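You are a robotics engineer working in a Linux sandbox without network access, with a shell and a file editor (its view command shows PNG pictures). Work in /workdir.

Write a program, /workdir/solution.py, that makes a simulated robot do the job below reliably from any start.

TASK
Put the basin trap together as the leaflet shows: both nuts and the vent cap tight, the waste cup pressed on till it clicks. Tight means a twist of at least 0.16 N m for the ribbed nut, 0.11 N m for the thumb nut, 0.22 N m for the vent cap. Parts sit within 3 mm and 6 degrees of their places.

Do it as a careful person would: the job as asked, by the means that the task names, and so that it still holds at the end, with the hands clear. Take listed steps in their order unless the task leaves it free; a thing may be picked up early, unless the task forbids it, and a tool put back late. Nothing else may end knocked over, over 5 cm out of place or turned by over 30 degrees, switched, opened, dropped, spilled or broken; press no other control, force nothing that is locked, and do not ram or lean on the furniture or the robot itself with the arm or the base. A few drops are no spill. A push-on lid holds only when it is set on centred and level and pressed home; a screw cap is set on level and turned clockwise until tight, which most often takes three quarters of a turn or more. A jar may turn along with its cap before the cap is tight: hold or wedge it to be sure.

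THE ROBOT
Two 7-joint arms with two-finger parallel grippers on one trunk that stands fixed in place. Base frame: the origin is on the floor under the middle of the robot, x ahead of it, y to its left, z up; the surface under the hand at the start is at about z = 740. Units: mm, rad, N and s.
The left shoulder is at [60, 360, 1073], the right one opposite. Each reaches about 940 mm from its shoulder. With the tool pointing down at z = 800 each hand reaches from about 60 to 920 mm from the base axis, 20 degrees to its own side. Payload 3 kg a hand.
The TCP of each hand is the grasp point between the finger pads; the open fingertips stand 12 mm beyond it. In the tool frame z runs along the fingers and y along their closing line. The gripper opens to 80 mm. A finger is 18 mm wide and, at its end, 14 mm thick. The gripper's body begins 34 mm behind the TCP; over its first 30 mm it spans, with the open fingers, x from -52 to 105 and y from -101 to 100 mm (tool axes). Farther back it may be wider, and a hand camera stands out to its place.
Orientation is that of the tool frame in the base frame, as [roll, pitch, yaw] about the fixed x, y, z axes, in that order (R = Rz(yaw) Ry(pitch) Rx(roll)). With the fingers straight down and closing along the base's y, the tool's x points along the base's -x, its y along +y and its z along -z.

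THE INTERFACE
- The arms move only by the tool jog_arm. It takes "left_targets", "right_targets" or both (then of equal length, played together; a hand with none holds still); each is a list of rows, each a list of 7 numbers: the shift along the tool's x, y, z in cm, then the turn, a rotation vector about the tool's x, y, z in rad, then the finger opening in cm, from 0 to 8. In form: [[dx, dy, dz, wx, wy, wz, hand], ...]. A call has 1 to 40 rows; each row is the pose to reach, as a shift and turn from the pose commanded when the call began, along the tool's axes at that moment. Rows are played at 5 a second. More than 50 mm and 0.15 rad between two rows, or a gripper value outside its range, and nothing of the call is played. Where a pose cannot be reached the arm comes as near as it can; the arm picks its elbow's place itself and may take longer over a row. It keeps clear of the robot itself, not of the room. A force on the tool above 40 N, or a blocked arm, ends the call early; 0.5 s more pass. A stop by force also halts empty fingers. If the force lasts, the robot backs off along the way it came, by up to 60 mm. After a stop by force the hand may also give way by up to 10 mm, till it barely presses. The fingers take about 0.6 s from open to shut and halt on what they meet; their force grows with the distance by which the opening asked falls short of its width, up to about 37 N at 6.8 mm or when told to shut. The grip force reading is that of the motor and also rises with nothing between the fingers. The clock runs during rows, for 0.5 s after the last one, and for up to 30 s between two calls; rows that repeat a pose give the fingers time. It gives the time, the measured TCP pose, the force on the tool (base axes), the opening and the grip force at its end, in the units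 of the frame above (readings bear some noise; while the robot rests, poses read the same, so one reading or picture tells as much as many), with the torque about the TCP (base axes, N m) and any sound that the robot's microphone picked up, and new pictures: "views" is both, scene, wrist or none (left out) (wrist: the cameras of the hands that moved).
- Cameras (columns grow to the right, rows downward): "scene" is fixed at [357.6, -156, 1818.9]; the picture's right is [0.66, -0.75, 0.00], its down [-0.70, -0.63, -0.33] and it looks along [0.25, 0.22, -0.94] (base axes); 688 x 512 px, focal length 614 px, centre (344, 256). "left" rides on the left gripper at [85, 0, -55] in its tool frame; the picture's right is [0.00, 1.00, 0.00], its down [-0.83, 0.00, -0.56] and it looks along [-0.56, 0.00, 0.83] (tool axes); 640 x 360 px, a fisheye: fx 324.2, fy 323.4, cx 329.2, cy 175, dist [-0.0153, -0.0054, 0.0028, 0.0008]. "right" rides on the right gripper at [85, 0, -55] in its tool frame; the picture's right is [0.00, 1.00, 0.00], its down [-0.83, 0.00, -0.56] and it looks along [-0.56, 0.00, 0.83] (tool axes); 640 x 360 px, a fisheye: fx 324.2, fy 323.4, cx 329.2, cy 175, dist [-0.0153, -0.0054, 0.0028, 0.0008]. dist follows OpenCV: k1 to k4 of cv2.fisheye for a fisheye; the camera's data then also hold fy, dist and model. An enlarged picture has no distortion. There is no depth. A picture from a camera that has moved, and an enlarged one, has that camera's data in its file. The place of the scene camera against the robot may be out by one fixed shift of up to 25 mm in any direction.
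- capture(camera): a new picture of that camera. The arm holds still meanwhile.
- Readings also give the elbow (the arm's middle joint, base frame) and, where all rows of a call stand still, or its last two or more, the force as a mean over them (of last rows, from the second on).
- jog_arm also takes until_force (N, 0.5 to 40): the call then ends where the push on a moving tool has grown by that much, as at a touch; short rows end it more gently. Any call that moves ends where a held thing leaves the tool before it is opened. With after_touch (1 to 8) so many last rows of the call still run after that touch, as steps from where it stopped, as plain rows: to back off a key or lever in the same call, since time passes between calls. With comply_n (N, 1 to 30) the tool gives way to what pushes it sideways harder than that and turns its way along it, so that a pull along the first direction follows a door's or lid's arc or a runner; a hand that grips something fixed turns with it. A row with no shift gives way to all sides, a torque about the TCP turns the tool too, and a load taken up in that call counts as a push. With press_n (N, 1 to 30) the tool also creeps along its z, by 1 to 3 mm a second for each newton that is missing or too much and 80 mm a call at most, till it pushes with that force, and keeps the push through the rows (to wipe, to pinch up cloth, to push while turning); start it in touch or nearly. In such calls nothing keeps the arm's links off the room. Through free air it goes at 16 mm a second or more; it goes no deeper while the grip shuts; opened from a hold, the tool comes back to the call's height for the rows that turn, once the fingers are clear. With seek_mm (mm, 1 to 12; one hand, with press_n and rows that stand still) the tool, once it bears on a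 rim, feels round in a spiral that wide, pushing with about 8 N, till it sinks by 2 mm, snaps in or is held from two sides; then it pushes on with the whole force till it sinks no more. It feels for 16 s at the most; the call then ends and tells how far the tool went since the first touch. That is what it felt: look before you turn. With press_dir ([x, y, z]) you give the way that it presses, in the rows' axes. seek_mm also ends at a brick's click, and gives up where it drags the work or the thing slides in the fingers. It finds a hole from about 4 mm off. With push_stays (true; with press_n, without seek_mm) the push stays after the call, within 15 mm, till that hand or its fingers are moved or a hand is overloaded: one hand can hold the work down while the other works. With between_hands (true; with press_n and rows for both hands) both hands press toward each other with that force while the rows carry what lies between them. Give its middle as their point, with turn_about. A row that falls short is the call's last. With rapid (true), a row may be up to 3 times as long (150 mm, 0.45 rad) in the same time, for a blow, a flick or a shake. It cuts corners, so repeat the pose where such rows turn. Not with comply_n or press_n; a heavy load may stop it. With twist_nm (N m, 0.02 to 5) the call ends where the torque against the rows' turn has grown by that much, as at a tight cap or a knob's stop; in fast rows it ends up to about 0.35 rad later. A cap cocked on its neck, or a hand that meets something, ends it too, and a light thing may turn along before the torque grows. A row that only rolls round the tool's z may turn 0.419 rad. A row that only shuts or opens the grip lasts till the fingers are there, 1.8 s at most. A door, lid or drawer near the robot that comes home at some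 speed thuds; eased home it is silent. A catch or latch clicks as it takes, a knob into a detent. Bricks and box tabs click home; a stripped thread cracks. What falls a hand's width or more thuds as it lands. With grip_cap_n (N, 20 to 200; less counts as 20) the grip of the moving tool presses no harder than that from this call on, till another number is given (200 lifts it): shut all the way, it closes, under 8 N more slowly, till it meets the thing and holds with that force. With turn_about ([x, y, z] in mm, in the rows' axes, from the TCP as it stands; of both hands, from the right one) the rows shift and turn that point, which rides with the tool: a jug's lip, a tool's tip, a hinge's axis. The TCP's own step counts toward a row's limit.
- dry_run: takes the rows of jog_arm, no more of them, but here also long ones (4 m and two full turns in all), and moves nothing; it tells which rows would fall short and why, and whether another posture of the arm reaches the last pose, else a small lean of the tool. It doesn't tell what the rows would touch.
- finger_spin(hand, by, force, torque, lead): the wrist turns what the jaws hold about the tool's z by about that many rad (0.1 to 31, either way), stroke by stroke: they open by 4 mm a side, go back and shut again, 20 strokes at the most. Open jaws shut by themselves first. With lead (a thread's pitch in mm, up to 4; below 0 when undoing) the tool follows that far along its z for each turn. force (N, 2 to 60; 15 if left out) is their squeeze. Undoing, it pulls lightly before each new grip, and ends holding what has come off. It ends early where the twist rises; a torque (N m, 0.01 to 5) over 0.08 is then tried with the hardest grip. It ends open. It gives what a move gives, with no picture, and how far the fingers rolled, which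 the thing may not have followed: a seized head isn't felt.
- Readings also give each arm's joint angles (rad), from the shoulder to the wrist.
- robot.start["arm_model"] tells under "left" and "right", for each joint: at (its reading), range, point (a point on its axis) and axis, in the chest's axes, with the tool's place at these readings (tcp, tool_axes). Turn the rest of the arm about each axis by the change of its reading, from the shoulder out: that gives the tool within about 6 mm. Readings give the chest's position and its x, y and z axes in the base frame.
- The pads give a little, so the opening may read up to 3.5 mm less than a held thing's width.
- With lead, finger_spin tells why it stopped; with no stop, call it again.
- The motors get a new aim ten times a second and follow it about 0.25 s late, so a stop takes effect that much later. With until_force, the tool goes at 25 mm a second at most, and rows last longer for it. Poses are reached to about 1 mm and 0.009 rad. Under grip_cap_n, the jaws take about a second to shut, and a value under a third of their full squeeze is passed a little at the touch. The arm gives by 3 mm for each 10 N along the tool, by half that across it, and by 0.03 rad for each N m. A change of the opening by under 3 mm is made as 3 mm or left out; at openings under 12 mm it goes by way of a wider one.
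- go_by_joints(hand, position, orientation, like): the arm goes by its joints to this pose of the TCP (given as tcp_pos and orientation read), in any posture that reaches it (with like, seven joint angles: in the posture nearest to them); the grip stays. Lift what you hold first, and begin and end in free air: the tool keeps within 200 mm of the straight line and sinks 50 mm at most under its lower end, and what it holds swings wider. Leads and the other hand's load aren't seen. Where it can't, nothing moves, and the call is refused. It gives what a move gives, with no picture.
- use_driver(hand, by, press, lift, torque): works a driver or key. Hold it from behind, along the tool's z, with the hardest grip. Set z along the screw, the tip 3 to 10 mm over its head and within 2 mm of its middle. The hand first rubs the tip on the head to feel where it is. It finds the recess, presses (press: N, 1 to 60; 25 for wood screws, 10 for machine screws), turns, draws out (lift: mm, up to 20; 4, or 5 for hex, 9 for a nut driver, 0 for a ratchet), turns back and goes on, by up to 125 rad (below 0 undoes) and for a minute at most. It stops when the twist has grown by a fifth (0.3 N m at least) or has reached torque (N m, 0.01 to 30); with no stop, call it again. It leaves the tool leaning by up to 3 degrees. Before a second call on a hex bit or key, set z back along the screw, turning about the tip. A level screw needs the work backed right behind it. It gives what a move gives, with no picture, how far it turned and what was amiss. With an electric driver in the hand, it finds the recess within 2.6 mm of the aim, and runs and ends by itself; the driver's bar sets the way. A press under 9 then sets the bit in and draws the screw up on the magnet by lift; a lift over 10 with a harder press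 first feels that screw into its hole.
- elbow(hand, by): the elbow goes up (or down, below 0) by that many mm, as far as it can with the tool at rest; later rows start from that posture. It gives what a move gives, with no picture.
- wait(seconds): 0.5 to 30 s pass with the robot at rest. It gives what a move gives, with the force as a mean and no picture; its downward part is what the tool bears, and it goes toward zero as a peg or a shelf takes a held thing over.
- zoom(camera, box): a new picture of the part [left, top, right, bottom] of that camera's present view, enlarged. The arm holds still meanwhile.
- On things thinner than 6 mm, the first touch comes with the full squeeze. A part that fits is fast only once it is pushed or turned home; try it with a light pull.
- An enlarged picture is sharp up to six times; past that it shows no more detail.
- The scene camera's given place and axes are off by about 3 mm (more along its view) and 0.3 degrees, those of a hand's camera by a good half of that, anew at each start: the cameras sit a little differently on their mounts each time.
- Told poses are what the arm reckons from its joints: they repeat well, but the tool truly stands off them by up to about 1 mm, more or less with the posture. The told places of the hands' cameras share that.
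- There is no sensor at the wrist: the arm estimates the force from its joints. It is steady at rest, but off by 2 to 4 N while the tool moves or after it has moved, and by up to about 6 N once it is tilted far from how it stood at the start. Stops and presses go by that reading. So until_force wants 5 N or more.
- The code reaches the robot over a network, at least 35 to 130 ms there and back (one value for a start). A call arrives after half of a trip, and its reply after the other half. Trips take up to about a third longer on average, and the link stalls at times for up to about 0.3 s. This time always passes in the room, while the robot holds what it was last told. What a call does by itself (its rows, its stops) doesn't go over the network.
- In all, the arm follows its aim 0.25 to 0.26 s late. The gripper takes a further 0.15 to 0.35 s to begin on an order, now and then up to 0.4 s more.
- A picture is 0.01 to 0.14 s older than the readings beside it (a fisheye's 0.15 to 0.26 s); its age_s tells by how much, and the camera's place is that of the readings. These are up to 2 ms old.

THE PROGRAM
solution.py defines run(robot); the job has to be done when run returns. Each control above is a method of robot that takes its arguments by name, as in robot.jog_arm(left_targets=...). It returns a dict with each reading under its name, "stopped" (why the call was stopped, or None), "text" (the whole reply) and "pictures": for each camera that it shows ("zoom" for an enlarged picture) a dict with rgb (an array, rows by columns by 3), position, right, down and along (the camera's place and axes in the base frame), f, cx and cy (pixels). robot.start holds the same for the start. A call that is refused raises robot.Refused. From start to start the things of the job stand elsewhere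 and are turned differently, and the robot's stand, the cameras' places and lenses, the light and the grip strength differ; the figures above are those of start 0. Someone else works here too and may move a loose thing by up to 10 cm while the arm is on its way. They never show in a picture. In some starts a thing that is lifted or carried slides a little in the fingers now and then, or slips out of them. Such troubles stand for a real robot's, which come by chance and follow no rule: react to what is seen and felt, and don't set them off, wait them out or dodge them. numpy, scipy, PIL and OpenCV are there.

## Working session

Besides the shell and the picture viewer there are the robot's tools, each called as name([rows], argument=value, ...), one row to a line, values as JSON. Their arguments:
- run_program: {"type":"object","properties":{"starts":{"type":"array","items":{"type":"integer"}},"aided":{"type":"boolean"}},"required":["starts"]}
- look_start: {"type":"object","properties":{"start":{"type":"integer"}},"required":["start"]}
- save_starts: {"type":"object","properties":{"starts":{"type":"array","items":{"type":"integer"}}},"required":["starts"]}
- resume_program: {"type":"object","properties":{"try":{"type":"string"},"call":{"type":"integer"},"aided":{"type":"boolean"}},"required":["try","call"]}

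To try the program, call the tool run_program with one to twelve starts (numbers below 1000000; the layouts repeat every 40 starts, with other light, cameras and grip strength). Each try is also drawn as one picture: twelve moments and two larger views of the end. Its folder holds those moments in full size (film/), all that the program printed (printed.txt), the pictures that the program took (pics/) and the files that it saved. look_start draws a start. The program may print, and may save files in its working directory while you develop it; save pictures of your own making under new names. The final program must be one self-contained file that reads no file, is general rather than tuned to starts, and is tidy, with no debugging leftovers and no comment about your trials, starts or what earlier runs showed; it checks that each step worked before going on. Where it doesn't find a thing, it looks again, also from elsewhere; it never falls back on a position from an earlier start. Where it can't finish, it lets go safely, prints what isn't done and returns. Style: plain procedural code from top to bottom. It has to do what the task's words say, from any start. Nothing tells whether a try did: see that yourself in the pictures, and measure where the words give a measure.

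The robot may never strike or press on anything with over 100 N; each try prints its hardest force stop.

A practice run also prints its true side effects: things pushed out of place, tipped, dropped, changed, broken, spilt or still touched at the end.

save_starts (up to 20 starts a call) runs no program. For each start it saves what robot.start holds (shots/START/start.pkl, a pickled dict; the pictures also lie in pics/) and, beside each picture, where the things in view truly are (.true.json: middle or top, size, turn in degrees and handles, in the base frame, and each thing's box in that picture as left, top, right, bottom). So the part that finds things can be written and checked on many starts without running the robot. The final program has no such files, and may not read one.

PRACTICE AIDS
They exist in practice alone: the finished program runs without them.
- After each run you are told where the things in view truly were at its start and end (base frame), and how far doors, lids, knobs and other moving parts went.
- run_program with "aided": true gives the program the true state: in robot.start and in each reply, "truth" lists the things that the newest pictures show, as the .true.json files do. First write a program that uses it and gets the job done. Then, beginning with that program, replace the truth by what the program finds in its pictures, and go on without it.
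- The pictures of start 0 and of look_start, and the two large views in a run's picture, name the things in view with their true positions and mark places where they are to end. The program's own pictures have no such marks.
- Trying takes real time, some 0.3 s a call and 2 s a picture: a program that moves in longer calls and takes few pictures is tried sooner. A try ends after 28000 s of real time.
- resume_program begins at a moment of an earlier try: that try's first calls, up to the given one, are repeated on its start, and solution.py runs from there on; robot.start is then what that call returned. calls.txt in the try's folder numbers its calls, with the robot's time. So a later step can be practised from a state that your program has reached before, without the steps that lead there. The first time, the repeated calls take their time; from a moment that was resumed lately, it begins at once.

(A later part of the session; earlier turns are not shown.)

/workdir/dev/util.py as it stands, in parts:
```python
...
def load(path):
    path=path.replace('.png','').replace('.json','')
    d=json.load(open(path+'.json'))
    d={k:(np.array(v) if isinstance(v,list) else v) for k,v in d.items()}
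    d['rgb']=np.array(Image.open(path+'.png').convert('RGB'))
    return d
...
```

```bash
cd /workdir; cat src/80_mount.py; cat dev/t_grip.py dev/mk.sh dev/log.py
```

```text
# ---------------------------------------------------------------- putting together

def home_of(name):
    return PARTS[STEPS[name].neck][0] + UP * STEPS[name].home


def at_turn_of(name):
    """How the parts will stand when this one's turn has come."""
    return {**PARTS, **{other: (home_of(other), UP) for other in steps_before(name)}}


def sits(name):
    """Tells whether a part is on its neck at least as far as the hand brings it."""
    (foot, axis), step = PARTS[name], STEPS[name]
    off, tilt = foot - PARTS[step.neck][0], tilt_of(axis)
    centred = np.hypot(*off[:2]) < (8 if name == 'gasket' else 4.5)
    return centred and (tilt < 0.3 or name in RINGS) and off[2] + RADIUS[name] * np.sin(tilt) < step.set_on + 3


def set_on(robot, hand, name):
    """Lowers the part that a hand holds onto its neck, as far as it goes without force, and lets go of it."""
    arm, step, hook = ARMS[hand], STEPS[name], HOOK.get(name, 0)
    rim, guide = PARTS[step.neck][0], PARTS[step.guide][0]
    aim = np.r_[guide[:2], rim[2] + step.clear]
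    axes = max(over_neck(hand, name, PARTS, -np.sign(arm['holds']['foot'][1])), key=lambda pose: pose.ease).axes
    far = unit(axes @ arm['holds']['foot'] * [1, 1, 0]) * (hook > 0)
    wanted = unit(UP + far * hook)
    axes = swing(axes @ arm['holds']['axis'], wanted) @ axes
    travel(robot, hand, aim + UP * 40 - axes @ arm['holds']['foot'], axes)
    for nudge in ((0, 0, 0), (0, 0, 0), (1.2, 0, 0), (-1.2, 0, 0), (0, 1.2, 0), (0, -1.2, 0)):
        check_load(robot, hand)
        if angle_between(load_pose(hand)[1], wanted) > 0.04:
            axes = swing(load_pose(hand)[1], wanted) @ arm['axes']
            if tilt_of(-axes[:, 2]) > 0.35:
                raise Trouble(f'the {TITLE[name]} has tipped in the fingers')
            move(robot, hand, aim + UP * 40 - axes @ arm['holds']['foot'], axes, rest=3)
        fit = measure(robot, hand, step.guide, guide, depth=0.3, above=HEIGHT[step.guide] - 25)
        if fit.share > 0.65:
            aim[:2] = fit.foot[:2]
        at = aim + axes @ (nudge - arm['holds']['foot'])
        move(robot, hand, at + UP * (3 + 20 * hook) + 2 * far, axes, step=10, rest=2)
        if hook:
            move(robot, hand, at + UP * 0.3 + 2 * far, axes, step=2, rest=1)
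            move(robot, hand, at + UP * 0.3 - 0.5 * far, axes, rest=1)
        move(robot, hand, at + UP * (step.set_on - step.clear - 2) - 0.5 * far, axes, step=4, until_force=6)
        if load_pose(hand)[0][2] < rim[2] + step.set_on + 1.8:
            break
        move(robot, hand, at + UP * 40, axes, step=10, rest=3)
    else:
        raise Trouble(f'the {TITLE[name]} does not go on')
    if hook:
        back, tip = swing(wanted, unit(UP + far * hook / 4)), arm['at'] + axes[:, 2] * FINGERTIP + 3 * far
        move(robot, hand, tip + back @ (arm['at'] - tip) - UP * 0.5, back @ axes, rest=1)
    if name in ('nut', 'cap'):
        spin(robot, hand, name, 3, lead=THREADS[name][1])
    let_go(robot, hand, 35)
    PARTS[name] = np.r_[aim[:2], rim[2] + step.set_on], UP


def press_down(robot, hand, name, yaw, opening, face, force):
    """Presses with both fingertips on a part's face, which lies so far over its foot."""
    step = STEPS[name]
    at = np.r_[PARTS[step.guide][0][:2], home_of(name)[2] + face + FINGERTIP]
    over, axes = at + UP * (step.clear - step.home + HEIGHT[name] - face + 8), tool_axes(easy_yaw(hand, at) + yaw)
    travel(robot, hand, over, axes)
    move(robot, hand, over, axes, opening, rest=4)
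    move(robot, hand, at - UP * (1 + 0.6 * force), axes, step=3, until_force=force)
    move(robot, hand, over, axes, step=10)


def centre_gasket(robot, hand, yaw):
    """Closes the jaws round the cup's flange, which pushes a gasket that lies off its middle back over it."""
    at = np.r_[PARTS['cup'][0][:2], home_of('gasket')[2] + FINGERTIP - 1]
    axes = tool_axes(easy_yaw(hand, at) + yaw)
    travel(robot, hand, at + UP * 45, axes, 80)
    if not move(robot, hand, at, axes, step=5, rest=2, until_force=6):
        move(robot, hand, at, axes, 2 * RADIUS['gasket'] + 1, rest=5)
        move(robot, hand, at, axes, 70, rest=4)
    move(robot, hand, at + UP * 45, axes, step=10)


def settle_ring(robot, hand, name):
    """Pushes down a ring that has jammed on its neck: from two directions, both slanting to the way it is tilted."""
    foot, axis = PARTS[name]
    first = (np.arctan2(axis[1], axis[0]) + np.pi / 4 - easy_yaw(hand, foot)) % (np.pi / 2)
    for yaw in (first, first - np.pi / 2) if name == 'gasket' else ():
        centre_gasket(robot, hand, yaw)
    for yaw in (first - np.pi / 2, first):
        press_down(robot, hand, name, yaw, 2 * BORE[name] + 2, HEIGHT[name], 6)


def nearest_view(name):
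    """The pose over a part's place for the hand that is nearer to it, of those that get there."""
    home = home_of(name)
    poses = viewpoints(name, home).values()
    if not poses:
        raise Trouble(f'no hand gets over the place of the {TITLE[name]}')
    return min(poses, key=lambda pose: np.linalg.norm(ARMS[pose.hand]['at'] - home))


def in_place(robot, name):
    """Tells whether a part sits where it belongs, and if so notes it as mounted."""
    home, (hand, at, axes, _) = home_of(name), nearest_view(name)
    travel(robot, hand, at, axes, 80)
    picture = close_up(robot, hand, hull_points(name, home, UP, HEIGHT[name] - 35), 8)
    fits = [fit_part(picture, name, home, UP, 5, 5, tilt, HEIGHT[name] - 35, stack_under(name, home)) for tilt in (0, 0.15)]
    fit = max(fits, key=lambda fit: fit.support)
    top = home + UP * HEIGHT[name]
    sight = unit(fit.foot + fit.axis * HEIGHT[name] - picture['position'])
    seen = picture['position'] + sight * (top[2] - picture['position'][2]) / sight[2]
    good = (fit.share > 0.62 and colour_share(picture, ARMS[hand]['table tint'], name, fit) > 0.3
            and np.linalg.norm(seen - top) < 2.6 and abs(fit.foot[2] - home[2]) < 4 and tilt_of(fit.axis) < 0.07)
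    if good:
        PARTS[name] = seen - UP * HEIGHT[name], UP
        MOUNTED.append(name)
    return good


def spin(robot, hand, name, by, **lead):
    """Turns a part clockwise by so many rad, or till the twist is well over what counts as tight. Tells whether it is."""
    reply = note(robot.finger_spin(hand=hand, by=by, force=25, torque=THREADS[name][0], **lead))
    ARMS[hand].update(holds=None, opening=ARMS[hand]['width'])
    return 'twist' in (reply['stopped'] or '')


def screw_tight(robot, hand, name):
    """Screws down a part that sits on its thread. The pipe keeps the palm from following the ribbed nut down."""
    arm, foot = ARMS[hand], PARTS[name][0]
    axes = tool_axes(easy_yaw(hand, foot))
    at = grip_place(name, foot, UP, axes) - UP * 8 * (name == 'nut')
    over = np.r_[at[:2], PARTS[STEPS[name].neck][0][2] + max(STEPS[name].clear + 8, STEPS[name].set_on + HEIGHT[name]) + 22]
    travel(robot, hand, over, axes, open_for(name))
    if not move(robot, hand, at + UP * 9, axes, step=4, until_force=6):
        move(robot, hand, at, axes, step=1.5, rest=2, until_force=5)
    move(robot, hand, opening=0, rest=4, grip_cap_n=200)
    lead = {} if name == 'nut' else {'lead': THREADS[name][1]}
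    tight = abs(arm['width'] - GRIP[name][1]) < 3 and any(spin(robot, hand, name, 20, **lead) for _ in range(9))
    move(robot, hand, opening=max(arm['width'], open_for(name)), rest=3)
    move(robot, hand, over, step=10)
    if not tight:
        raise forget(name)


def side_holds(hand, other):
    """Ways for a hand to come at the waste cup from the side while the other one works over it: path, axes and joints.

    They are sought from postures picked at random, so another call may find more."""
    cup = PARTS['cup'][0] + UP * 17.5
    frames = np.repeat([tool_axes(yaw, lean) for lean in (1.5, 1.3) for yaw in np.radians(np.arange(-120, 25, 6))], 40, 0)
    low, high = ARMS[hand]['model']['range'].T
    joints = CHANCE.uniform(low + 0.3, high - 0.3, (len(frames), 7))
    over = cup[None] + UP * 55, tool_axes(easy_yaw(other, cup))[None]
    working = arm_points(other, elbow_up(other, *over)[0], np.zeros((0, 3)))[0, ::20] + UP * 30
    field, merit, path = heights(PARTS, neck_and_parts('cup')), 0.7 + frames[:, 2, 2], []
    for back, up in ((2, 0), (70, 0), (70, 90), (70, 180), (70, 250)):
        ats = cup - back * frames[..., 2] + UP * up
        joints, leeway = solve_joints(hand, ats, frames, joints)
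        kept = room(arm_points(hand, joints, tool_points(60)), field, TABLE)
        merit = np.minimum(merit, np.minimum(leeway, 0.1 + kept / 20 - (kept < 3)))
        if not path:
            links = chain(hand, joints)[0]
            links = links[:, 3:4] + np.linspace(0, 1, 5)[:, None] * (links[:, 4:5] - links[:, 3:4])
            merit = np.minimum(merit, np.linalg.norm(links[:, :, None] - working, axis=3).min((1, 2)) / 150 - 0.8)
            merit = np.minimum(merit, links[:, 0, 1] * np.sign(ARMS[hand]['shoulder'][1]) / 300 - 0.4)
        good = merit > 0.1
        frames, joints, merit, path = frames[good], joints[good], merit[good], [each[good] for each in path + [ats]]
        if not good.any():
            return []
    near = np.linalg.norm(joints - ARMS[hand]['joints'], axis=1)
    return [([ats[k] for ats in path], frames[k], joints[k]) for k in np.argsort(0.03 * near - merit)[:6]]


def share_out_hands():
    """The hand that is to turn the thumb nut, the one that is to hold the waste cup, and some ways for it to do so."""
    for hand, holder in (('right', 'left'), ('left', 'right')):
        ways = []
        for _ in range(10 if easiest(over_neck(hand, 'thumb', PARTS)) else 0):
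            ways += side_holds(holder, hand)
            if len(ways) > 3:
                break
        if ways:
            return hand, holder, ways
    raise Trouble('the waste cup can not be held')


def hold_cup(robot, hand, ways):
    """Takes the waste cup from the side, so that it can't turn."""
    arm = ARMS[hand]
    for path, axes, joints in ways:
        if go_by_joints(robot, hand, path[-1], axes, joints):
            break
    else:
        raise Trouble(f'the {hand} hand finds no way to the waste cup')
    arm['steadies'] = path, axes
    stopped = move(robot, hand, path[1], axes, 62, step=20, rest=2)
    stopped = stopped or move(robot, hand, path[0], axes, step=5, rest=2, until_force=8)
    if np.linalg.norm(arm['at'] - path[0]) > 3:
        raise Trouble(f'the {hand} hand does not get at the waste cup ({stopped or "out of reach"})')
    move(robot, hand, path[0], axes, 0, rest=5, grip_cap_n=200)
    if abs(arm['width'] - 40) > 3:
        raise Trouble(f'the {hand} hand has no hold on the waste cup')


def leave_cup(robot, hand):
    arm = ARMS[hand]
    path, axes = arm.pop('steadies')
    move(robot, hand, opening=62, rest=5)
    move(robot, hand, np.r_[path[1][:2], max(arm['at'][2], path[1][2])], axes, step=10)
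    move(robot, hand, path[-1], axes, step=20)
    at, axes = resting_pose(hand)
    joints = elbow_up(hand, at[None], axes[None])[0][0]
    if not any(go_by_joints(robot, hand, at + shift, axes, joints) for shift in ([0, 0, 60], [100, 0, 60], [200, 0, 100])):
        raise Trouble(f'the {hand} hand finds no way back')


def screw_thumb_nut(robot):
    """The cup and its pipe turn freely, so one hand holds the cup while the other turns the nut."""
    hand, holder, ways = share_out_hands()
    for each in ARMS:
        park(robot, each)
    try:
        hold_cup(robot, holder, ways)
        screw_tight(robot, hand, 'thumb')
    finally:
        park(robot, hand)
        if 'steadies' in ARMS[holder]:
            leave_cup(robot, holder)


def finish(robot, name):
    """Screws or presses home a part that sits on its neck, if it needs that. Tells whether it is then in its place."""
    hand = nearest_view(name).hand
    if name == 'thumb':
        screw_thumb_nut(robot)
    elif name in THREADS:
        screw_tight(robot, hand, name)
    elif name == 'cup':
        for force in (30, 36, 40):
            if not CLICKS:
                press_down(robot, hand, name, 0, 43.5, 39.2, force)
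    return (name != 'cup' or CLICKS) and in_place(robot, name)


def mount(robot, name):
    """Does one step of the leaflet, or what is left of it."""
    if name in LAST_SEEN:
        search(robot, name)
    if sits(name):
        if name in RINGS:
            settle_ring(robot, nearest_view(name).hand, name)
        if finish(robot, name):
            return
        LAST_SEEN[name] = PARTS[name][0]
    hand = fetch(robot, name)
    CLICKS.clear()
    set_on(robot, hand, name)
    if not finish(robot, name):
        raise forget(name)


def make_handy(robot, name):
    """Moves a part that could not be taken from straight above when its turn comes."""
    for _ in range(3):
        if name in LAST_SEEN:
            search(robot, name)
        if (straight_grip(name, *PARTS[name], at_turn_of(name)) or bring(robot, name, at_turn_of(name))
                or not make_room(robot, name)):
            return


def persist(robot, tries, job, *args):
    """Does a job with empty hands, trying again after a trouble. Tells whether it got done."""
    for _ in range(tries):
        try:
            clear_away(robot)
            job(robot, *args)
            return True
        except (Trouble, robot.Refused) as trouble:
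            print(f'Trouble: {trouble}.')
    return False


def run(robot):
    read_start(robot)
    if (persist(robot, 3, survey) and all(persist(robot, 3, calibrate, hand) for hand in ARMS)
            and persist(robot, 3, measure_necks)):
        for name in STEPS:
            if name not in LAST_SEEN:
                persist(robot, 3, make_handy, name)
        for name in STEPS:
            if not persist(robot, 8, mount, name):
                break
    for hand in ARMS:
        persist(robot, 2, park, hand)
    left = [TITLE[name] for name in STEPS if name not in MOUNTED]
    print('Not mounted: ' + ', '.join(left) if left else 'The trap is put together.')
import sys,time,pickle; sys.path.insert(0,'dev')
from util import *; import cv2
L=lib('80'); globals().update(L)
np.set_printoptions(suppress=True,linewidth=220,precision=2)
class R: start=pickle.load(open('shots/11/start.pkl','rb'))
read_start(R)
FX=pickle.load(open('data/fixtures.pkl','rb'))
def fake_take(robot,name,g):
    print('[bring %s %s lean %.2f'%(name,g.hand,-np.arcsin(g.axes[2,0])),end=' '); ARMS[g.hand]['holds']=hold_of(name,*PARTS[name],g.at,g.axes); del PARTS[name]
def fake_put(robot,d):
    a=ARMS[d.hand]; h,a['holds']=a['holds'],None; foot=d.at+d.axes@h['foot']; ax=d.axes@h['axis']
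    print('->',foot.round(),'tilt %.2f]'%tilt_of(ax),end=' '); PARTS[h['name']]=np.r_[foot[:2],740],UP
def fake_push(robot,place):
    if PUSHED: return False
    PUSHED.append('leaflet'); m,yaw=FIXTURES['leaflet']; sg=np.sign(((place-m)@turn(UP*yaw))[1]); p=placed('leaflet',[0,sg*-120,0]); a=-sg*60/300
    FIXTURES['leaflet']=p+turn(UP*a)@(m-p),yaw+a; print('[push]',end=' '); return True
L['push_leaflet']=fake_push; L['take']=fake_take; L['put_down']=fake_put
def setup(i):
    d=sdata(i); T={NAMES[k]:t for k,t in d['truth'].items()}
    views=[as_view(p,p['at'],p['axes'],80) for p in d['pics']]; FIXTURES.update(FX[i]); PARTS.clear(); PUSHED.clear()
    BARE[:] = from_above(views, ['table'], TABLE) > 0.6
    for n in STEPS: PARTS[n]=np.r_[T[n]['centre'][:2],T[n]['foot_top_z'][0]],UP
    PARTS['inlet'], PARTS['vent'] = ((rim, UP) for rim in placed('trap', [(0, 45, 125), (0, -45, 145)]))
if __name__=='__main__':
  for i in [int(a) for a in sys.argv[1:]]:
    setup(i); t0=time.time()
    print(i,FIXTURES['trap'][0][:2],end=': ')
    for cur in STEPS: make_handy(None,cur)
    for cur in STEPS:
        g=straight_grip(cur,*PARTS[cur],PARTS)
        if not g:
            if not bring(None,cur,PARTS): print('[%s NO WAY]'%cur,end=' ')
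        else:
            h,at,ax,_=g; j,_=elbow_up(h,at[None],ax[None]); sp=within_reach(h,at[None],ax[None])[1]; rm=room(arm_points(h,j,tool_points(open_for(cur)+4)),heights(PARTS,[cur]),PARTS[cur][0][2])
            print('%s:%s%s'%(cur[:4],h[0],'' if rm[0]>=9 and sp[0]>15 else '(room %d spare %d)'%(rm[0],sp[0])),end=' ')
        if cur=='thumb':
            for h in ARMS: ARMS[h]['joints']=elbow_up(h,*[x[None] for x in resting_pose(h)])[0][0]
            for hand,holder in (('right','left'),('left','right')):
                w=easiest(over_neck(hand,'thumb',PARTS)) and side_holds(holder,hand)
                if w: print('(holder %s %d ways, dir %s)'%(holder,len(w),w[0][1][:,2]),end=' '); break
            else: print('(NO HOLDER)',end=' ')
        PARTS[cur]=home_of(cur),UP
        if not viewpoints(cur,home_of(cur)): print('[NO VIEW]',end=' ')
    print('%.0fs'%(time.time()-t0),flush=True)
#!/bin/bash
# dev build: src + logging (+ extra file given as argument); 'final' = src only
cd /workdir
if [ "$1" = final ]; then cat src/*.py > solution.py; else cat src/*.py $1 dev/log.py > solution.py; fi
python3 -m py_compile solution.py && python3 dev/lint.py


# ---- development only
import pickle as _pk, time as _tm, sys as _sys, traceback as _tb
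np.set_printoptions(suppress=True,linewidth=250,precision=2)
_N={'inlet pipe':'pipe','blue washer':'washer','red ring':'ring','valve seat':'seat','valve float':'float','black gasket':'gasket','strainer':'strainer','drain cover':'cover','ribbed nut':'nut','vent cap':'cap','waste cup':'cup','thumb nut':'thumb'}
_calls=open('calls.pkl','wb'); _said=set(); _T={}; _c=[0,0,0.0]; _f=open('log.txt','w')
def _log(*a): print('[%d t%.0f]'%(_c[0],_c[2]),*a,file=_f); _f.flush()
def _who():
    fr=_sys._getframe(2); n=[]
    while fr and len(n)<2:
        x=fr.f_code.co_name
        if x not in('follow','move','pass_over','close_up','measure','call','<lambda>','fit_part','wrapped','<listcomp>','<genexpr>'): n.append(x)
        fr=fr.f_back
    return '<'.join(n)
class _Spy:
    def __init__(s,r): s.r=r; s.start=r.start; s.Refused=r.Refused
    def __getattr__(s,name):
        fn=getattr(s.r,name)
        def call(**k):
            try: r=fn(**k)
            except s.r.Refused as e: _log(name,'REFUSED',e); raise
            _c[0]+=1; _c[2]=r.get('time_s',_c[2])
            for t in r.get('truth',[]) or []:
                if t['name'] in _N:
                    n=_N[t['name']]; old=_T.get(n); _T[n]=(_c[0],t)
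                    if old and n in MOUNTED and n in THREADS and t['yaw']!=old[1]['yaw']: _log('YAW',n,old[1]['yaw'],'->',t['yaw'])
            if name in('zoom','capture'): return r
            _pk.dump((_c[0],name,_who(),k,{a:b for a,b in r.items() if a not in('pictures','truth','text')}),_calls); _calls.flush()
            h=k.get('hand') or ('left' if 'left_targets' in k else 'right')
            extra=[l[:160] for l in r['text'].split('\n') if not l.startswith(('left_','right_','chest','time_s','stops so far','left joints','right joints','truth'))]
            extra=['TOUCH' if 'changed by as much' in e else e for e in extra if not e.startswith('stops so far') and not('leant' in e and e in _said)]; _said.update(extra)
            opts={a:b for a,b in k.items() if a in('until_force','by','lead','torque','press_n')}
            if extra or opts or name!='jog_arm' or 'travel' not in _who():
                _log(_who(),name if name!='jog_arm' else '',h[0],np.array(r[h+'_tcp_pos']),'w',r[h+'_width'],'F',np.array(r[h+'_ft_force']),opts or '',extra or '')
            return r
        return call
def overlay(pic,name,foot,axis,above=-12,stack=(),text=''):
    im=pic['rgb'].copy(); Fm=swing(UP,axis)
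    if 'hidden' in pic: im[pic['hidden']>0]=im[pic['hidden']>0]//2+np.uint8([60,0,0])
    P,T,W=visible_edges(name,(pic['position']-foot)@Fm,above,stack)
    for (u,v),w in zip(project(pic,foot+P@Fm.T),W):
        if abs(u)<5000 and abs(v)<5000: cv2.circle(im,(int(round(u)),int(round(v))),2,(255,0,255) if w==1 else (0,255,255),-1)
    cv2.putText(im,text,(5,30),0,1,(255,255,0),2)
    return im
_fit=fit_part
def fit_part(picture,name,foot,axis=UP,sideways=6.0,depth=4.0,tilt=0.0,above=-12,stack=()):
    out=_fit(picture,name,foot,axis,sideways,depth,tilt,above,stack); f,a,q,sup=out; _c[1]+=1; who=_who().split('<')[0]
    k=dict(depth=depth,tilt=tilt,above=above,stack=stack)
    cv2.imwrite('fit_%03d_%s.jpg'%(_c[1],name),overlay(picture,name,f,a,above,stack,'%d %s %s %.2f'%(_c[1],name,who,q))[...,::-1],[1,80])
    p={x:y for x,y in picture.items() if x!='edges'}; p['rgb']=cv2.imencode('.jpg',p['rgb'],[1,97,cv2.IMWRITE_JPEG_SAMPLING_FACTOR,cv2.IMWRITE_JPEG_SAMPLING_FACTOR_444])[1]; p['hidden']=cv2.imencode('.png',p['hidden'])[1]
    h=min(ARMS,key=lambda h:np.linalg.norm(ARMS[h]['at']-picture['position'])); R=ARMS[h]['axes']
    tr=_T.get(name); tr=tr[1] if tr and tr[0]==_c[0] else None
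    _pk.dump(dict(pic=p,name=name,foot=foot,axis=axis,sideways=sideways,k=k,out=tuple(out),who=who,tint=ARMS[h].get('table tint'),true=tr),open('fit_%03d_%s.pkl'%(_c[1],name),'wb'))
    col=''
    if name in STEPS and 'table tint' in ARMS[h] and 'inlet' in PARTS: col='col %.2f'%colour_share(picture,ARMS[h]['table tint'],name,out)
    _log('  FIT',_c[1],who,name,f,'d(tool)',np.round((f-foot)@R,1),'tilt',np.round(np.degrees(a@R)[:2],1),'up %.0f'%np.degrees(tilt_of(a)),'share %.2f sup %.0f'%(q,sup),col,' true %s tilt %s'%(tr['centre'],tr['tilt']) if tr else '')
    return out
_as_view=as_view; _v=[0]
def as_view(picture,at,axes,width):
    _v[0]+=1; p=dict(picture,rgb=cv2.imencode('.png',picture['rgb'])[1]); _pk.dump((p,at,axes,width),open('view_%03d.pkl'%_v[0],'wb'))
    cv2.imwrite('view_%03d.jpg'%_v[0],picture['rgb'][...,::-1]); return _as_view(picture,at,axes,width)
def _state(): return _pk.dumps(dict(ARMS=ARMS,FIXTURES=FIXTURES,PARTS=PARTS,LAST_SEEN=LAST_SEEN,MOUNTED=MOUNTED,BARE=np.packbits(BARE)))
def _wrap(name,after=None):
    fn=globals()[name]
    def wrapped(*a,**k):
        tag=' '.join(x for x in a if isinstance(x,str))
        if name not in('clear_away','find_parts','make_handy'): _log('==',name,tag)
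        if name in('mount','screw_thumb_nut','bring'): open('state_%d.pkl'%_c[0],'wb').write(_state())
        try: r=fn(*a,**k)
        except Trouble as t: _log('!! TROUBLE in',name,t); raise
        if after: _log('  ->',after(r,*a))
        return r
    globals()[name]=wrapped
_wrap('mount'); _wrap('make_handy'); _wrap('bring',lambda r,*a:r); _wrap('search',lambda r,robot,n:PARTS[n]); _wrap('in_place',lambda r,*a:bool(r)); _wrap('clear_away'); _wrap('screw_thumb_nut')
_wrap('calibrate',lambda r,robot,h:ARMS[h]['lens_shift'])
_wrap('survey',lambda r,*a:{n:(p[0][:2].round().tolist(),round(float(p[1]),2)) for n,p in FIXTURES.items()})
_wrap('find_parts',lambda r,*a:' '.join('%s%s%.2f%s'%(n,v[0].round().astype(int).tolist(),v[2],'' if v[1][2]>.99 else ' axis %s'%v[1]) for n,v in r.items()))
_run=run
def run(robot):
    t=_tm.time()
    try: _run(_Spy(robot))
    except Exception: _log(_tb.format_exc()); raise
    _log('END mounted',len(MOUNTED),'real %.0f s cpu %.0f s'%(_tm.time()-t,_tm.process_time()))
```

```bash
cd /workdir; cat dev/util.py | head -60; python3 dev/t_grip.py 3 18; for v in v4 v3; do mv src src_cur; cp -r data/src_$v src; python3 dev/t_grip.py 3 18; rm -r src; mv src_cur src; done
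```

```text
import json, numpy as np, glob, os
from PIL import Image
def load(path):
    path=path.replace('.png','').replace('.json','')
    d=json.load(open(path+'.json'))
    d={k:(np.array(v) if isinstance(v,list) else v) for k,v in d.items()}
    d['rgb']=np.array(Image.open(path+'.png').convert('RGB'))
    return d
def montage(ims,out,cols,size=None):
    import cv2
    if size: ims=[cv2.resize(i,(size,int(i.shape[0]*size/i.shape[1])),interpolation=cv2.INTER_AREA) for i in ims]
    h=max(i.shape[0] for i in ims); w=max(i.shape[1] for i in ims)
    S=np.zeros((h*((len(ims)+cols-1)//cols),w*min(cols,len(ims)),3),np.uint8)
    for k,i in enumerate(ims): S[(k//cols)*h:(k//cols)*h+i.shape[0],(k%cols)*w:(k%cols)*w+i.shape[1]]=i if i.ndim==3 else i[...,None]
    Image.fromarray(S).save(out)
def lib(upto='99'):
    ns={}
    for f in sorted(glob.glob('/workdir/src/*.py')):
        if os.path.basename(f)[:2]<=upto: exec(compile(open(f).read(),f,'exec'),ns)
    return ns
def sdata(i):
    import pickle, cv2
    d=pickle.load(open('/workdir/data/survey_%d.pkl'%i,'rb'))
    for p in d['pics']: p['rgb']=cv2.imdecode(p['rgb'],1)
    return d
NAMES={'inlet pipe':'pipe','blue washer':'washer','red ring':'ring','valve seat':'seat','valve float':'float','black gasket':'gasket','strainer':'strainer','drain cover':'cover','ribbed nut':'nut','vent cap':'cap','waste cup':'cup','thumb nut':'thumb','ribbed board':'board','leaflet':'leaflet'}
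def state(path):
    """the library with a saved state loaded"""
    import pickle, types
    L=lib(); s=pickle.load(open(glob.glob('/workdir/runs/'+path)[0],'rb'))
    for h in L['ARMS']: L['ARMS'][h].update(s['ARMS'][h])
    for k in ('FIXTURES','PARTS','LAST_SEEN'): L[k].update(s[k])
    L['MOUNTED'].extend(s['MOUNTED']); B=L['BARE']; B[:]=np.unpackbits(s['BARE'])[:B.size].reshape(B.shape)>0
    np.set_printoptions(suppress=True,precision=2,linewidth=200)
    return L
3 [591. -79.]: [push] pipe:l wash:l nut:l ring:l seat:r floa:r cap:r cup:l gask:l stra:l [thumb NO WAY] (holder left 6 ways, dir [-0.1  -0.99 -0.07]) cove:r 11s
18 [786.  71.]: [bring seat right lean -0.00 -> [630.  80. 740.] tilt 0.00] [bring float right lean 0.30 -> [ 630. -100.  740.] tilt 0.00] [bring cap right lean -0.00 -> [ 630. -190.  740.] tilt 0.00] [bring cup left lean -0.70 -> [690. 320. 740.] tilt 0.00] pipe:l wash:l nut:l ring:l seat:l floa:l cap:l(room 21 spare 9) cup:l gask:l stra:l thum:l (holder right 2 ways, dir [ 0.96  0.   -0.27]) cove:l 26s
3 [591. -79.]: [push] pipe:l wash:l nut:l ring:l seat:r floa:r cap:r cup:l gask:l stra:l [thumb NO WAY] (holder left 6 ways, dir [-0.1  -0.99 -0.07]) cove:r 11s
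18 [786.  71.]: [bring seat right lean -0.00 -> [630.  80. 740.] tilt 0.00] [bring float right lean 0.30 -> [ 630. -100.  740.] tilt 0.00] [bring cap right lean -0.00 -> [ 630. -190.  740.] tilt 0.00] [bring cup left lean -0.70 -> [690. 320. 740.] tilt 0.00] pipe:l wash:l nut:l ring:l seat:l floa:l cap:l(room 21 spare 9) cup:l gask:l stra:l thum:l (holder right 2 ways, dir [ 0.96  0.   -0.27]) cove:l 23s
3 [591. -79.]: [push] pipe:l wash:l nut:l ring:l seat:r floa:r cap:r cup:l gask:l stra:l [thumb NO WAY] (holder left 6 ways, dir [-0.1  -0.99 -0.07]) cove:r 11s
18 [786.  71.]: [bring seat right lean -0.00 -> [630.  80. 740.] tilt 0.00] [bring float right lean 0.30 -> [ 630. -100.  740.] tilt 0.00] [bring cap right lean -0.00 -> [ 630. -190.  740.] tilt 0.00] [bring cup left lean -0.70 -> [690. 320. 740.] tilt 0.00] pipe:l wash:l nut:l ring:l seat:l floa:l cap:l(room 21 spare 9) cup:l gask:l stra:l thum:l (holder right 3 ways, dir [ 0.91 -0.41 -0.07]) cove:l 26s
```

```bash
cd /workdir; cat dev/t_shift.py; cut -c1-200 data/shift1.txt | head -50; cat src/40_survey.py | head -60; grep -n "leaflet" runs/042_start123/log.txt | head; grep -n "push_leaflet" runs/042_start123/log.txt | head; ls runs
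```

```text
import sys; sys.path.insert(0,'dev')
from t_grip import *
rng=np.random.default_rng(int(sys.argv[1]))
for rep in range(int(sys.argv[2])):
    i=int(rng.integers(20)); setup(i); t0=time.time()
    for _ in range(50):
        d=np.r_[rng.choice([-100,-50,0,50,100],2),0.]; m=FIXTURES['trap'][0]+d
        ok=all(max(within_reach(h,PARTS[n][0]+d+UP*(GRIP[n][0]+12),tool_axes(0))[1] for h in ARMS)>-15 for n in STEPS)
        if d.any() and 480<m[0]<800 and -240<m[1]<130 and ok: break
    else: continue
    for n in PARTS: PARTS[n]=PARTS[n][0]+d,UP
    for n in FIXTURES: FIXTURES[n]=FIXTURES[n][0]+d,FIXTURES[n][1]
    BARE[:]=cv2.warpAffine(BARE.astype(np.uint8),np.float32([[1,0,d[1]/3],[0,1,d[0]/3]]),BARE.shape[::-1])>0
    print(i,d[:2],m[:2],end=': ')
    for cur in STEPS: make_handy(None,cur)
    for cur in STEPS:
        for _ in range(3):
            g=straight_grip(cur,*PARTS[cur],PARTS)
            if g: break
            if not (bring(None,cur,PARTS) or make_room(None,cur)): print('[%s NO WAY %s]'%(cur,PARTS[cur][0]),end=' '); break
        if cur=='thumb':
            for h in ARMS: ARMS[h]['joints']=elbow_up(h,*[x[None] for x in resting_pose(h)])[0][0]
            try: a,b,w=share_out_hands(); print('(holder %s %d)'%(b,len(w)),end=' ')
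            except Trouble: print('(NO HOLDER)',end=' ')
        PARTS[cur]=home_of(cur),UP
        if not viewpoints(cur,home_of(cur)): print('[NO VIEW]',end=' ')
    print('%.0fs'%(time.time()-t0),flush=True)
9 [ 0. 50.] [540.  22.]: [bring seat right lean 0.50 -> [ 420. -100.  740.] tilt 0.00] (holder left 6) 8s
19 [-100. -100.] [539.  22.]: (holder left 6) 6s
16 [100. -50.] [691.  21.]: (holder left 6) 5s
6 [-50. 100.] [589. 123.]: [bring cap right lean 0.70 -> [450. 110. 740.] tilt 0.00] (holder left 6) 9s
5 [   0. -100.] [591.  19.]: (holder left 6) 6s
0 [ 0. 50.] [690. 121.]: [bring float left lean 0.60 -> [510.  50. 740.] tilt 0.00] [bring thumb left lean -0.00 -> [570. 200. 740.] tilt 0.00] (holder right 4) 12s
2 [ -50. -100.] [ 487. -128.]: [bring seat right lean -0.10 -> [ 330. -190.  740.] tilt 0.00] [bring float right lean 0.60 -> [ 360. -280.  740.] tilt 0.00] (holder left 6) 11s
9 [-50.   0.] [490. -28.]: [bring seat right lean 0.50 -> [ 360. -160.  740.] tilt 0.00] (holder left 6) 8s
18 [-100.  -50.] [686.  21.]: (holder left 6) 6s
19 [ -50. -100.] [589.  22.]: (holder left 6) 7s
8 [-100.   50.] [590.  22.]: (holder left 6) 7s
10 [100.   0.] [589. -79.]: [bring float right lean 0.40 -> [ 450. -250.  740.] tilt 0.00] (holder left 6) 11s
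7 [50. 50.] [ 587. -179.]: [bring seat right lean 0.50 -> [ 540. -370.  740.] tilt 0.00] (holder left 6) 9s
17 [-50.   0.] [538. -28.]: (holder left 6) 7s
16 [-50. -50.] [541.  21.]: (holder left 6) 6s
16 [50.  0.] [641.  71.]: (holder left 6) 6s
19 [  50. -100.] [689.  22.]: (holder left 6) 6s
2 [  0. 100.] [537.  72.]: [bring seat left lean -0.30 -> [390. -10. 740.] tilt 0.00] [bring float right lean 0.60 -> [ 420. -100.  740.] tilt 0.00] (holder left 6) 12s
1 [50. 50.] [641. -29.]: [bring seat right lean -0.10 -> [ 480. -100.  740.] tilt 0.00] (holder left 6) 10s
15 [ -50. -100.] [637. -29.]: [bring seat right lean 0.60 -> [ 480. -160.  740.] tilt 0.00] (holder left 6) 11s
9 [ 0. 50.] [540.  22.]: [bring seat right lean 0.50 -> [ 420. -100.  740.] tilt 0.00] (holder left 6) 18s
5 [100. -50.] [691.  69.]: [bring float left lean -0.20 -> [540. -10. 740.] tilt 0.00] (holder left 6) 43s
9 [-50.  50.] [490.  22.]: [bring seat right lean 0.50 -> [ 360. -130.  740.] tilt 0.00] (holder left 6) 19s
12 [ 100. -100.] [ 739. -125.]: [bring nut left lean 0.40 -> [600. -40. 740.] tilt 0.00] [bring ring left lean -0.00 -> [630. 140. 740.] tilt 0.00] [bring strainer left lean -0.00 -> [570. 230. 740.] 
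0 [  0. -50.] [690.  21.]: [bring float left lean 0.60 -> [510. -40. 740.] tilt 0.00] [bring thumb right lean -0.00 -> [570. 110. 740.] tilt 0.00] (holder left 6) 25s
17 [50.  0.] [638. -28.]: (holder left 6) 22s
11 [-100.    0.] [491.  71.]: [bring cap right lean 0.30 -> [330.  20. 740.] tilt 0.00] (holder left 6) 18s
13 [  0. 100.] [738.  72.]: [bring thumb right lean 0.50 -> [570. 200. 740.] tilt 0.00] [bring cover right lean -0.00 -> [ 630. -130.  740.] tilt 0.00] (holder right 4) 31s
19 [100.   0.] [739. 122.]: [bring cap right lean -0.00 -> [ 660. -130.  740.] tilt 0.00] [bring thumb right lean 0.20 -> [570. 200. 740.] tilt 0.00] (holder right 5) 36s
17 [-100.   50.] [488.  22.]: [bring pipe left lean -0.10 -> [360.  50. 740.] tilt 0.00] (holder left 6) 17s
5 [100. -50.] [691.  69.]: [bring float left lean -0.20 -> [540. -10. 740.] tilt 0.00] (holder left 6) 13s
1 [ 50. 100.] [641.  21.]: [bring seat left lean -0.10 -> [480. -40. 740.] tilt 0.00] (holder left 6) 11s
9 [-50.  50.] [490.  22.]: [bring seat right lean 0.50 -> [ 360. -130.  740.] tilt 0.00] (holder left 6) 19s
6 [-100.   50.] [539.  73.]: [bring cap right lean 0.50 -> [390.  50. 740.] tilt 0.00] (holder left 6) 17s
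14 [-100.    0.] [542. -28.]: (holder left 6) 11s
7 [-50.  50.] [ 487. -179.]: [bring seat right lean 0.50 -> [ 330. -250.  740.] tilt 0.00] (holder left 6) 17s
15 [ -50. -100.] [637. -29.]: [bring seat right lean 0.60 -> [ 480. -160.  740.] tilt 0.00] (holder left 6) 14s
14 [ 0. 50.] [642.  22.]: (holder left 6) 14s
3 [  0. 100.] [591.  21.]: [push] [thumb NO WAY [662.  -4. 740.]] (holder left 6) 18s
17 [-50.  50.] [538.  22.]: (holder left 6) 11s
1 [100. -50.] [ 691. -129.]: [bring nut left lean 0.40 -> [540. -10. 740.] tilt 0.00] [bring ring left lean -0.00 -> [ 510. -190.  740.] tilt 0.00] [bring seat right lean -0.10 -> [ 510. -100.  740.] 
6 [-100.  -50.] [539. -27.]: [bring cap right lean 0.70 -> [390. -40. 740.] tilt 0.00] [bring cover right lean -0.00 -> [ 660. -160.  740.] tilt 0.00] (holder left 6) 24s
2 [-50. -50.] [487. -78.]: [bring seat right lean -0.40 -> [ 330. -130.  740.] tilt 0.00] [bring float right lean 0.50 -> [ 360. -220.  740.] tilt 0.00] (holder left 6) 41s
1 [100. -50.] [ 691. -129.]: [bring nut left lean 0.40 -> [540. -10. 740.] tilt 0.00] [bring ring left lean -0.00 -> [ 510. -190.  740.] tilt 0.00] [bring seat right lean -0.10 -> [ 510. -100.  740.] 
18 [-100. -100.] [686. -29.]: [bring cup left lean 0.40 -> [540.  20. 740.] tilt 0.00] (holder left 6) 17s
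7 [ 0. 50.] [ 537. -179.]: [bring seat right lean 0.50 -> [ 390. -250.  740.] tilt 0.00] (holder left 6) 18s
11 [  0. -50.] [591.  21.]: [bring cap right lean 0.60 -> [450. -40. 740.] tilt 0.00] (holder left 6) 11s
11 [  0. -50.] [591.  21.]: [bring cap right lean 0.60 -> [450. -40. 740.] tilt 0.00] (holder left 6) 11s
5 [ -50. -100.] [541.  19.]: (holder left 6) 9s
2 [  0. -50.] [537. -78.]: [bring seat left lean -0.00 -> [ 390. -160.  740.] tilt 0.00] [bring float right lean 0.50 -> [ 420. -250.  740.] tilt 0.00] (holder left 6) 17s
# ---------------------------------------------------------------- finding things in wide pictures

# log(green / red), log(green / blue) and log(green), each less that of the table top: middles, then spreads.
COLOURS = {
    'table': ((0, 0, -0.1), (0.09, 0.08, 0.45)),
    'white': ((-0.25, -0.18, 0.3), (0.06, 0.07, 0.45)),
    'dark': ((-0.31, -0.08, -1.15), (0.11, 0.14, 0.42)),
    'wood': ((-0.47, 0.19, 0), (0.1, 0.13, 0.45)),
    'blue': ((-0.1, -0.58, -0.35), (0.16, 0.17, 0.4)),
    'red': ((-1.05, 0.08, -0.5), (0.22, 0.16, 0.4)),
    'green': ((0.3, 0.42, 0.0), (0.16, 0.15, 0.45)),
    'yellow': ((-0.43, 1.15, 0.1), (0.17, 0.36, 0.5)),
}
LOOKS = {'pipe': ('white', 'dark', 'blue'), 'washer': ('blue',), 'nut': ('white', 'dark'), 'ring': ('red',),
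         'seat': ('green',), 'float': ('yellow',), 'cap': ('white', 'dark'), 'cup': ('white', 'dark', 'yellow'),
         'gasket': ('dark',), 'strainer': ('white', 'dark'), 'thumb': ('yellow',), 'cover': ('white', 'dark')}

# The things that stay on the table are told by patches seen from above: colour, height, x and y ranges, weight.
# Their x points away from the robot and their y to its left.
PATCHES = {
    'trap': [('wood', 12, (-50, 50), (-110, 110), 2), ('wood', 12, (-62, 62), (-122, 122), -1),
             ('white', 100, (-18, 18), (-125, 62), 2), ('white', 100, (-30, 30), (-137, 74), -1)],
    'board': [('wood', 11, (-30, 30), (-145, 145), 2), ('wood', 11, (-40, 40), (-155, 155), -1),
              ('table', 11, (-30, 30), (-145, 145), -2), ('table', 11, (-40, 40), (-155, 155), 1)],
    'leaflet': [('table', 0, (-116, -96), (-210, 210), 1), ('table', 0, (-96, -76), (-210, 210), -1),
                ('white', 0, (-96, -76), (-210, 210), 0.5),
                ('table', 40, (-86, -46), (-230, 230), 1), ('table', 40, (-86, -46), (-210, 210), -1.5)],
}
# Their solid blocks: x, y and z ranges.
BLOCKS = {
    'trap': [((-50, 50), (-110, 110), (0, 12)), ((-33, 33), (-51, 51), (0, 59)), ((-20, 20), (25, 66), (0, 122)),
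             ((-22, 22), (-132, -45), (76, 128)), ((-20, 20), (-66, -25), (0, 145))],
    'board': [((-30, 30), (-145, 145), (0, 17))],
    'leaflet': [((-96 + 0.5 * z, 97), (-210, 210), (z, z + 5)) for z in range(0, 265, 5)],
}
CELL = 3.0
GRID = np.stack(np.meshgrid(np.arange(240, 1200, CELL), np.arange(-760, 860, CELL), indexing='ij'), -1)
BARE = np.zeros(GRID.shape[:2], bool)  # where the table top has been seen


def placed(name, points):
    """Points of a fixture's own frame in the base frame."""
    middle, yaw = FIXTURES[name]
    return middle + np.asarray(points, float) @ turn(UP * yaw).T


def ground(point):
    """The height of what a part would lie on at this place."""
    for name in ('trap', 'board'):
        middle, yaw = FIXTURES[name]
        x, y, z = BLOCKS[name][0]
        if (np.abs((point - middle) @ turn(UP * yaw))[:2] < [x[1], y[1]]).all():
            return TABLE + z[1]
    return TABLE


def tint_of(rgb):
    light = np.log(cv2.GaussianBlur(rgb.astype(np.float32), (0, 0), 0.6) + 10)
    return np.dstack([light[..., 1] - light[..., 0], light[..., 1] - light[..., 2], light[..., 1]])

3:[20 t47]   -> {'trap': ([588.0, -73.0], 0.0), 'board': ([618.0, 215.0], -0.03), 'leaflet': ([807.0, -163.0], -0.07)}
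23:[56 t161] push_leaflet<make_room  l [780.3  29.8 782.7] w 0.0 F [-0.7  1.   4.1] {'until_force': 12} 
24:[57 t163] push_leaflet<make_room  l [702.3  34.9 777.1] w 0.0 F [ 0.2  0.6 -1.9]  
23:[56 t161] push_leaflet<make_room  l [780.3  29.8 782.7] w 0.0 F [-0.7  1.   4.1] {'until_force': 12} 
24:[57 t163] push_leaflet<make_room  l [702.3  34.9 777.1] w 0.0 F [ 0.2  0.6 -1.9]  
001_start0
003_start11
004_start11
005_start11
006_start11
007_start11
008_start11
009_start11
010_start11
011_start11
012_start11
013_start11
014_start11
015_start11
016_start11
017_start11
018_start11
019_start11
020_start11
021_start0
021_start1
021_start2
021_start3
021_start4
021_start5
021_start6
021_start7
021_start8
021_start9
022_start10
022_start11
022_start12
022_start13
022_start14
022_start15
022_start16
022_start17
022_start18
022_start19
023_start17
024_start11
024_start17
025_start17
026_start11
027_start18
028_start18
029_start43
030_start40
030_start58
031_start11
032_start40
032_start58
033_start40
034_start40
035_start40
036_start40
037_start47
037_start50
038_start42
038_start45
038_start46
038_start48
038_start49
038_start51
039_start41
039_start44
039_start52
039_start53
039_start54
039_start55
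039_start56
039_start59
039_start83
039_start98
040_start40
041_start53
042_start120
042_start121
042_start122
042_start123
042_start125
042_start127
042_start130
042_start133
042_start137
042_start138
042_start53
042_start98
043_start124
043_start126
043_start128
043_start129
043_start131
043_start132
043_start134
043_start135
043_start136
043_start139
043_start161
043_start178
044_start164
044_start166
044_start168
044_start171
044_start172
044_start174
044_start175
044_start176
044_start179
044_start201
045_start166
046_start204
046_start206
046_start208
046_start211
046_start212
046_start214
046_start215
046_start216
046_start219
046_start241
046_start242
046_start245
```

```bash
cd /workdir; sed -n 18,45p runs/042_start123/log.txt | cut -c1-260; ls runs/042_start123 | grep state | head -30; python3 - <<'E'
import sys; sys.path.insert(0,'dev')
from util import *
import glob,pickle
for r in ('029_start43','039_start83','042_start123'):
    fs=sorted(glob.glob('runs/%s/state_*.pkl'%r),key=lambda f:int(f.split('_')[-1][:-4]))
    for f in fs[:2]:
        s=pickle.load(open(f,'rb')); print(f,{k:(v[0].round(),round(v[1],3)) for k,v in s['FIXTURES'].items()}, s['PARTS'].get('thumb'))
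print(pickle.load(open('data/fixtures.pkl','rb'))[3])
E
```

```text
[45 t119]   FIT 7 measure_necks inlet [589.66 -34.18 864.5 ] d(tool) [-6.4  0.7  0.5] tilt [-0.  -0.1] up 0 share 0.91 sup 38  
[48 t123]   FIT 8 measure_necks vent [ 589.65 -124.24  885.3 ] d(tool) [-6.3  1.3 -0.3] tilt [-0.3 -0. ] up 0 share 0.98 sup 44  
[52 t137]   FIT 9 measure_necks inlet [589.67 -35.29 864.69] d(tool) [ 1.1 -0.3  0.3] tilt [ 0.1 -0.2] up 0 share 0.93 sup 48  
[52 t137] == bring thumb
[52 t137]   -> False
[56 t161] push_leaflet<make_room  l [780.3  29.8 782.7] w 0.0 F [-0.7  1.   4.1] {'until_force': 12} 
[57 t163] push_leaflet<make_room  l [702.3  34.9 777.1] w 0.0 F [ 0.2  0.6 -1.9]  
[60 t170] raise_elbow<travel elbow l [ 664.    18.3 1100.2] w 79.6 F [-1.1  0.8  0.6] {'by': 200} ['left hand out of reach, approached as far as the arm can: row 1']
[64 t180] == bring thumb
[67 t197] raise_elbow<travel elbow r [ 662.7 -103.6  782.6] w 39.0 F [-0.4  0.9 -1.2] {'by': 200} ['right hand out of reach, approached as far as the arm can: row 1']
[68 t197]   FIT 10 aim_at thumb [ 662.84 -102.27  740.26] d(tool) [-0.3 -0.7 -0.2] tilt [-5.8 -0.1] up 0 share 0.93 sup 39 col 0.87  true [662.0, -104.0, 746.0] tilt 0
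[69 t198] take<bring  r [ 663.1 -103.9  770. ] w 39.0 F [-0.8 -0.5 -0.6]  
[70 t200] take<bring  r [ 663.1 -104.7  755.1] w 39.0 F [ 0.6  0.1 -0.2] {'until_force': 8} 
[71 t201] take<bring  r [ 663.  -103.7  755.3] w 23.8 F [-0.3 -0.1  0.1]  
[72 t203] take<bring  r [ 662.6 -104.   780.3] w 23.8 F [0.5 0.6 0. ]  
[75 t213] put_down<bring  r [ 450.1 -100.8  755.4] w 23.8 F [-0.1  0.6  0.4] {'until_force': 6} ['TOUCH']
[76 t215] let_go<put_down  r [ 450.1 -100.7  755.4] w 36.9 F [0.1 0.8 0. ]  
[77 t217] let_go<put_down  r [ 449.6 -100.6  782. ] w 36.9 F [-0.5 -0.2 -0.9]  
[77 t217]   -> True
[77 t217] == mount pipe
[81 t228]   FIT 11 aim_at pipe [503.93 311.79 738.88] d(tool) [-3.2 -2.7  1.1] tilt [-0.1 -0.1] up 0 share 0.99 sup 99 col 0.90  true [504.0, 311.0, 782.0] tilt 0
[82 t230] take<fetch  l [503.7 312.4 843. ] w 46.6 F [-0.7  0.7 -1. ]  
[83 t232] take<fetch  l [503.7 312.7 814.5] w 46.6 F [ 0.6  1.4 -0.4] {'until_force': 8} 
[84 t234] take<fetch  l [503.7 312.5 814.5] w 31.0 F [ 0.2  1.3 -0.9]  
[85 t235] take<fetch  l [503.6 312.9 839.1] w 31.0 F [ 0.2  1.2 -1.6]  
[87 t240]   FIT 12 check_load pipe [587.95 -35.67 905.  ] d(tool) [-1.6 -0.1  0.9] tilt [0.4 0.1] up 1 share 0.98 sup 68 col 0.96  true [588.0, -36.0, 948.0] tilt 0
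[88 t240]   FIT 13 set_on inlet [589.56 -33.57 865.33] d(tool) [ 0.6 -0.  -0.3] tilt [-0.1 -0.1] up 0 share 0.86 sup 30  
[89 t243] set_on<mount  l [588.9 -31.9 943.7] w 31.0 F [ 0.5  1.2 -0.9]  
state_115.pkl
state_142.pkl
state_162.pkl
state_190.pkl
state_206.pkl
state_232.pkl
state_257.pkl
state_275.pkl
state_292.pkl
state_301.pkl
state_311.pkl
state_337.pkl
state_347.pkl
state_360.pkl
state_386.pkl
state_395.pkl
state_424.pkl
state_447.pkl
state_52.pkl
state_64.pkl
state_77.pkl
state_95.pkl
runs/029_start43/state_49.pkl {'trap': (array([591., -79., 740.]), np.float64(-0.0)), 'board': (array([618., 209., 740.]), np.float64(-0.035)), 'leaflet': (array([ 804., -169.,  740.]), np.float64(-0.07))} (array([ 662., -103.,  740.]), array([0., 0., 1.]))
runs/029_start43/state_72.pkl {'trap': (array([591., -79., 740.]), np.float64(-0.0)), 'board': (array([618., 209., 740.]), np.float64(-0.035)), 'leaflet': (array([ 843., -178.,  740.]), np.float64(-0.175))} (array([ 450.5852939 , -100.85864674,  740.        ]), array([0., 0., 1.]))
runs/039_start83/state_53.pkl {'trap': (array([590., -81., 740.]), np.float64(-0.001)), 'board': (array([624., 209., 740.]), np.float64(-0.035)), 'leaflet': (array([ 810., -169.,  740.]), np.float64(-0.07))} (array([ 665., -106.,  740.]), array([0., 0., 1.]))
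runs/039_start83/state_65.pkl {'trap': (array([590., -81., 740.]), np.float64(-0.001)), 'board': (array([624., 209., 740.]), np.float64(-0.035)), 'leaflet': (array([ 843., -175.,  740.]), np.float64(-0.175))} (array([ 665., -106.,  740.]), array([0., 0., 1.]))
runs/042_start123/state_52.pkl {'trap': (array([590., -79., 740.]), np.float64(-0.0)), 'board': (array([618., 215., 740.]), np.float64(-0.035)), 'leaflet': (array([ 807., -163.,  740.]), np.float64(-0.07))} (array([ 663., -103.,  740.]), array([0., 0., 1.]))
runs/042_start123/state_64.pkl {'trap': (array([590., -79., 740.]), np.float64(-0.0)), 'board': (array([618., 215., 740.]), np.float64(-0.035)), 'leaflet': (array([ 840., -172.,  740.]), np.float64(-0.175))} (array([ 663., -103.,  740.]), array([0., 0., 1.]))
{'trap': (array([591., -79., 740.]), np.float64(0.0)), 'board': (array([624., 209., 740.]), np.float64(-0.03490658503988659)), 'leaflet': (array([ 807., -169.,  740.]), np.float64(-0.06981317007977318))}
```

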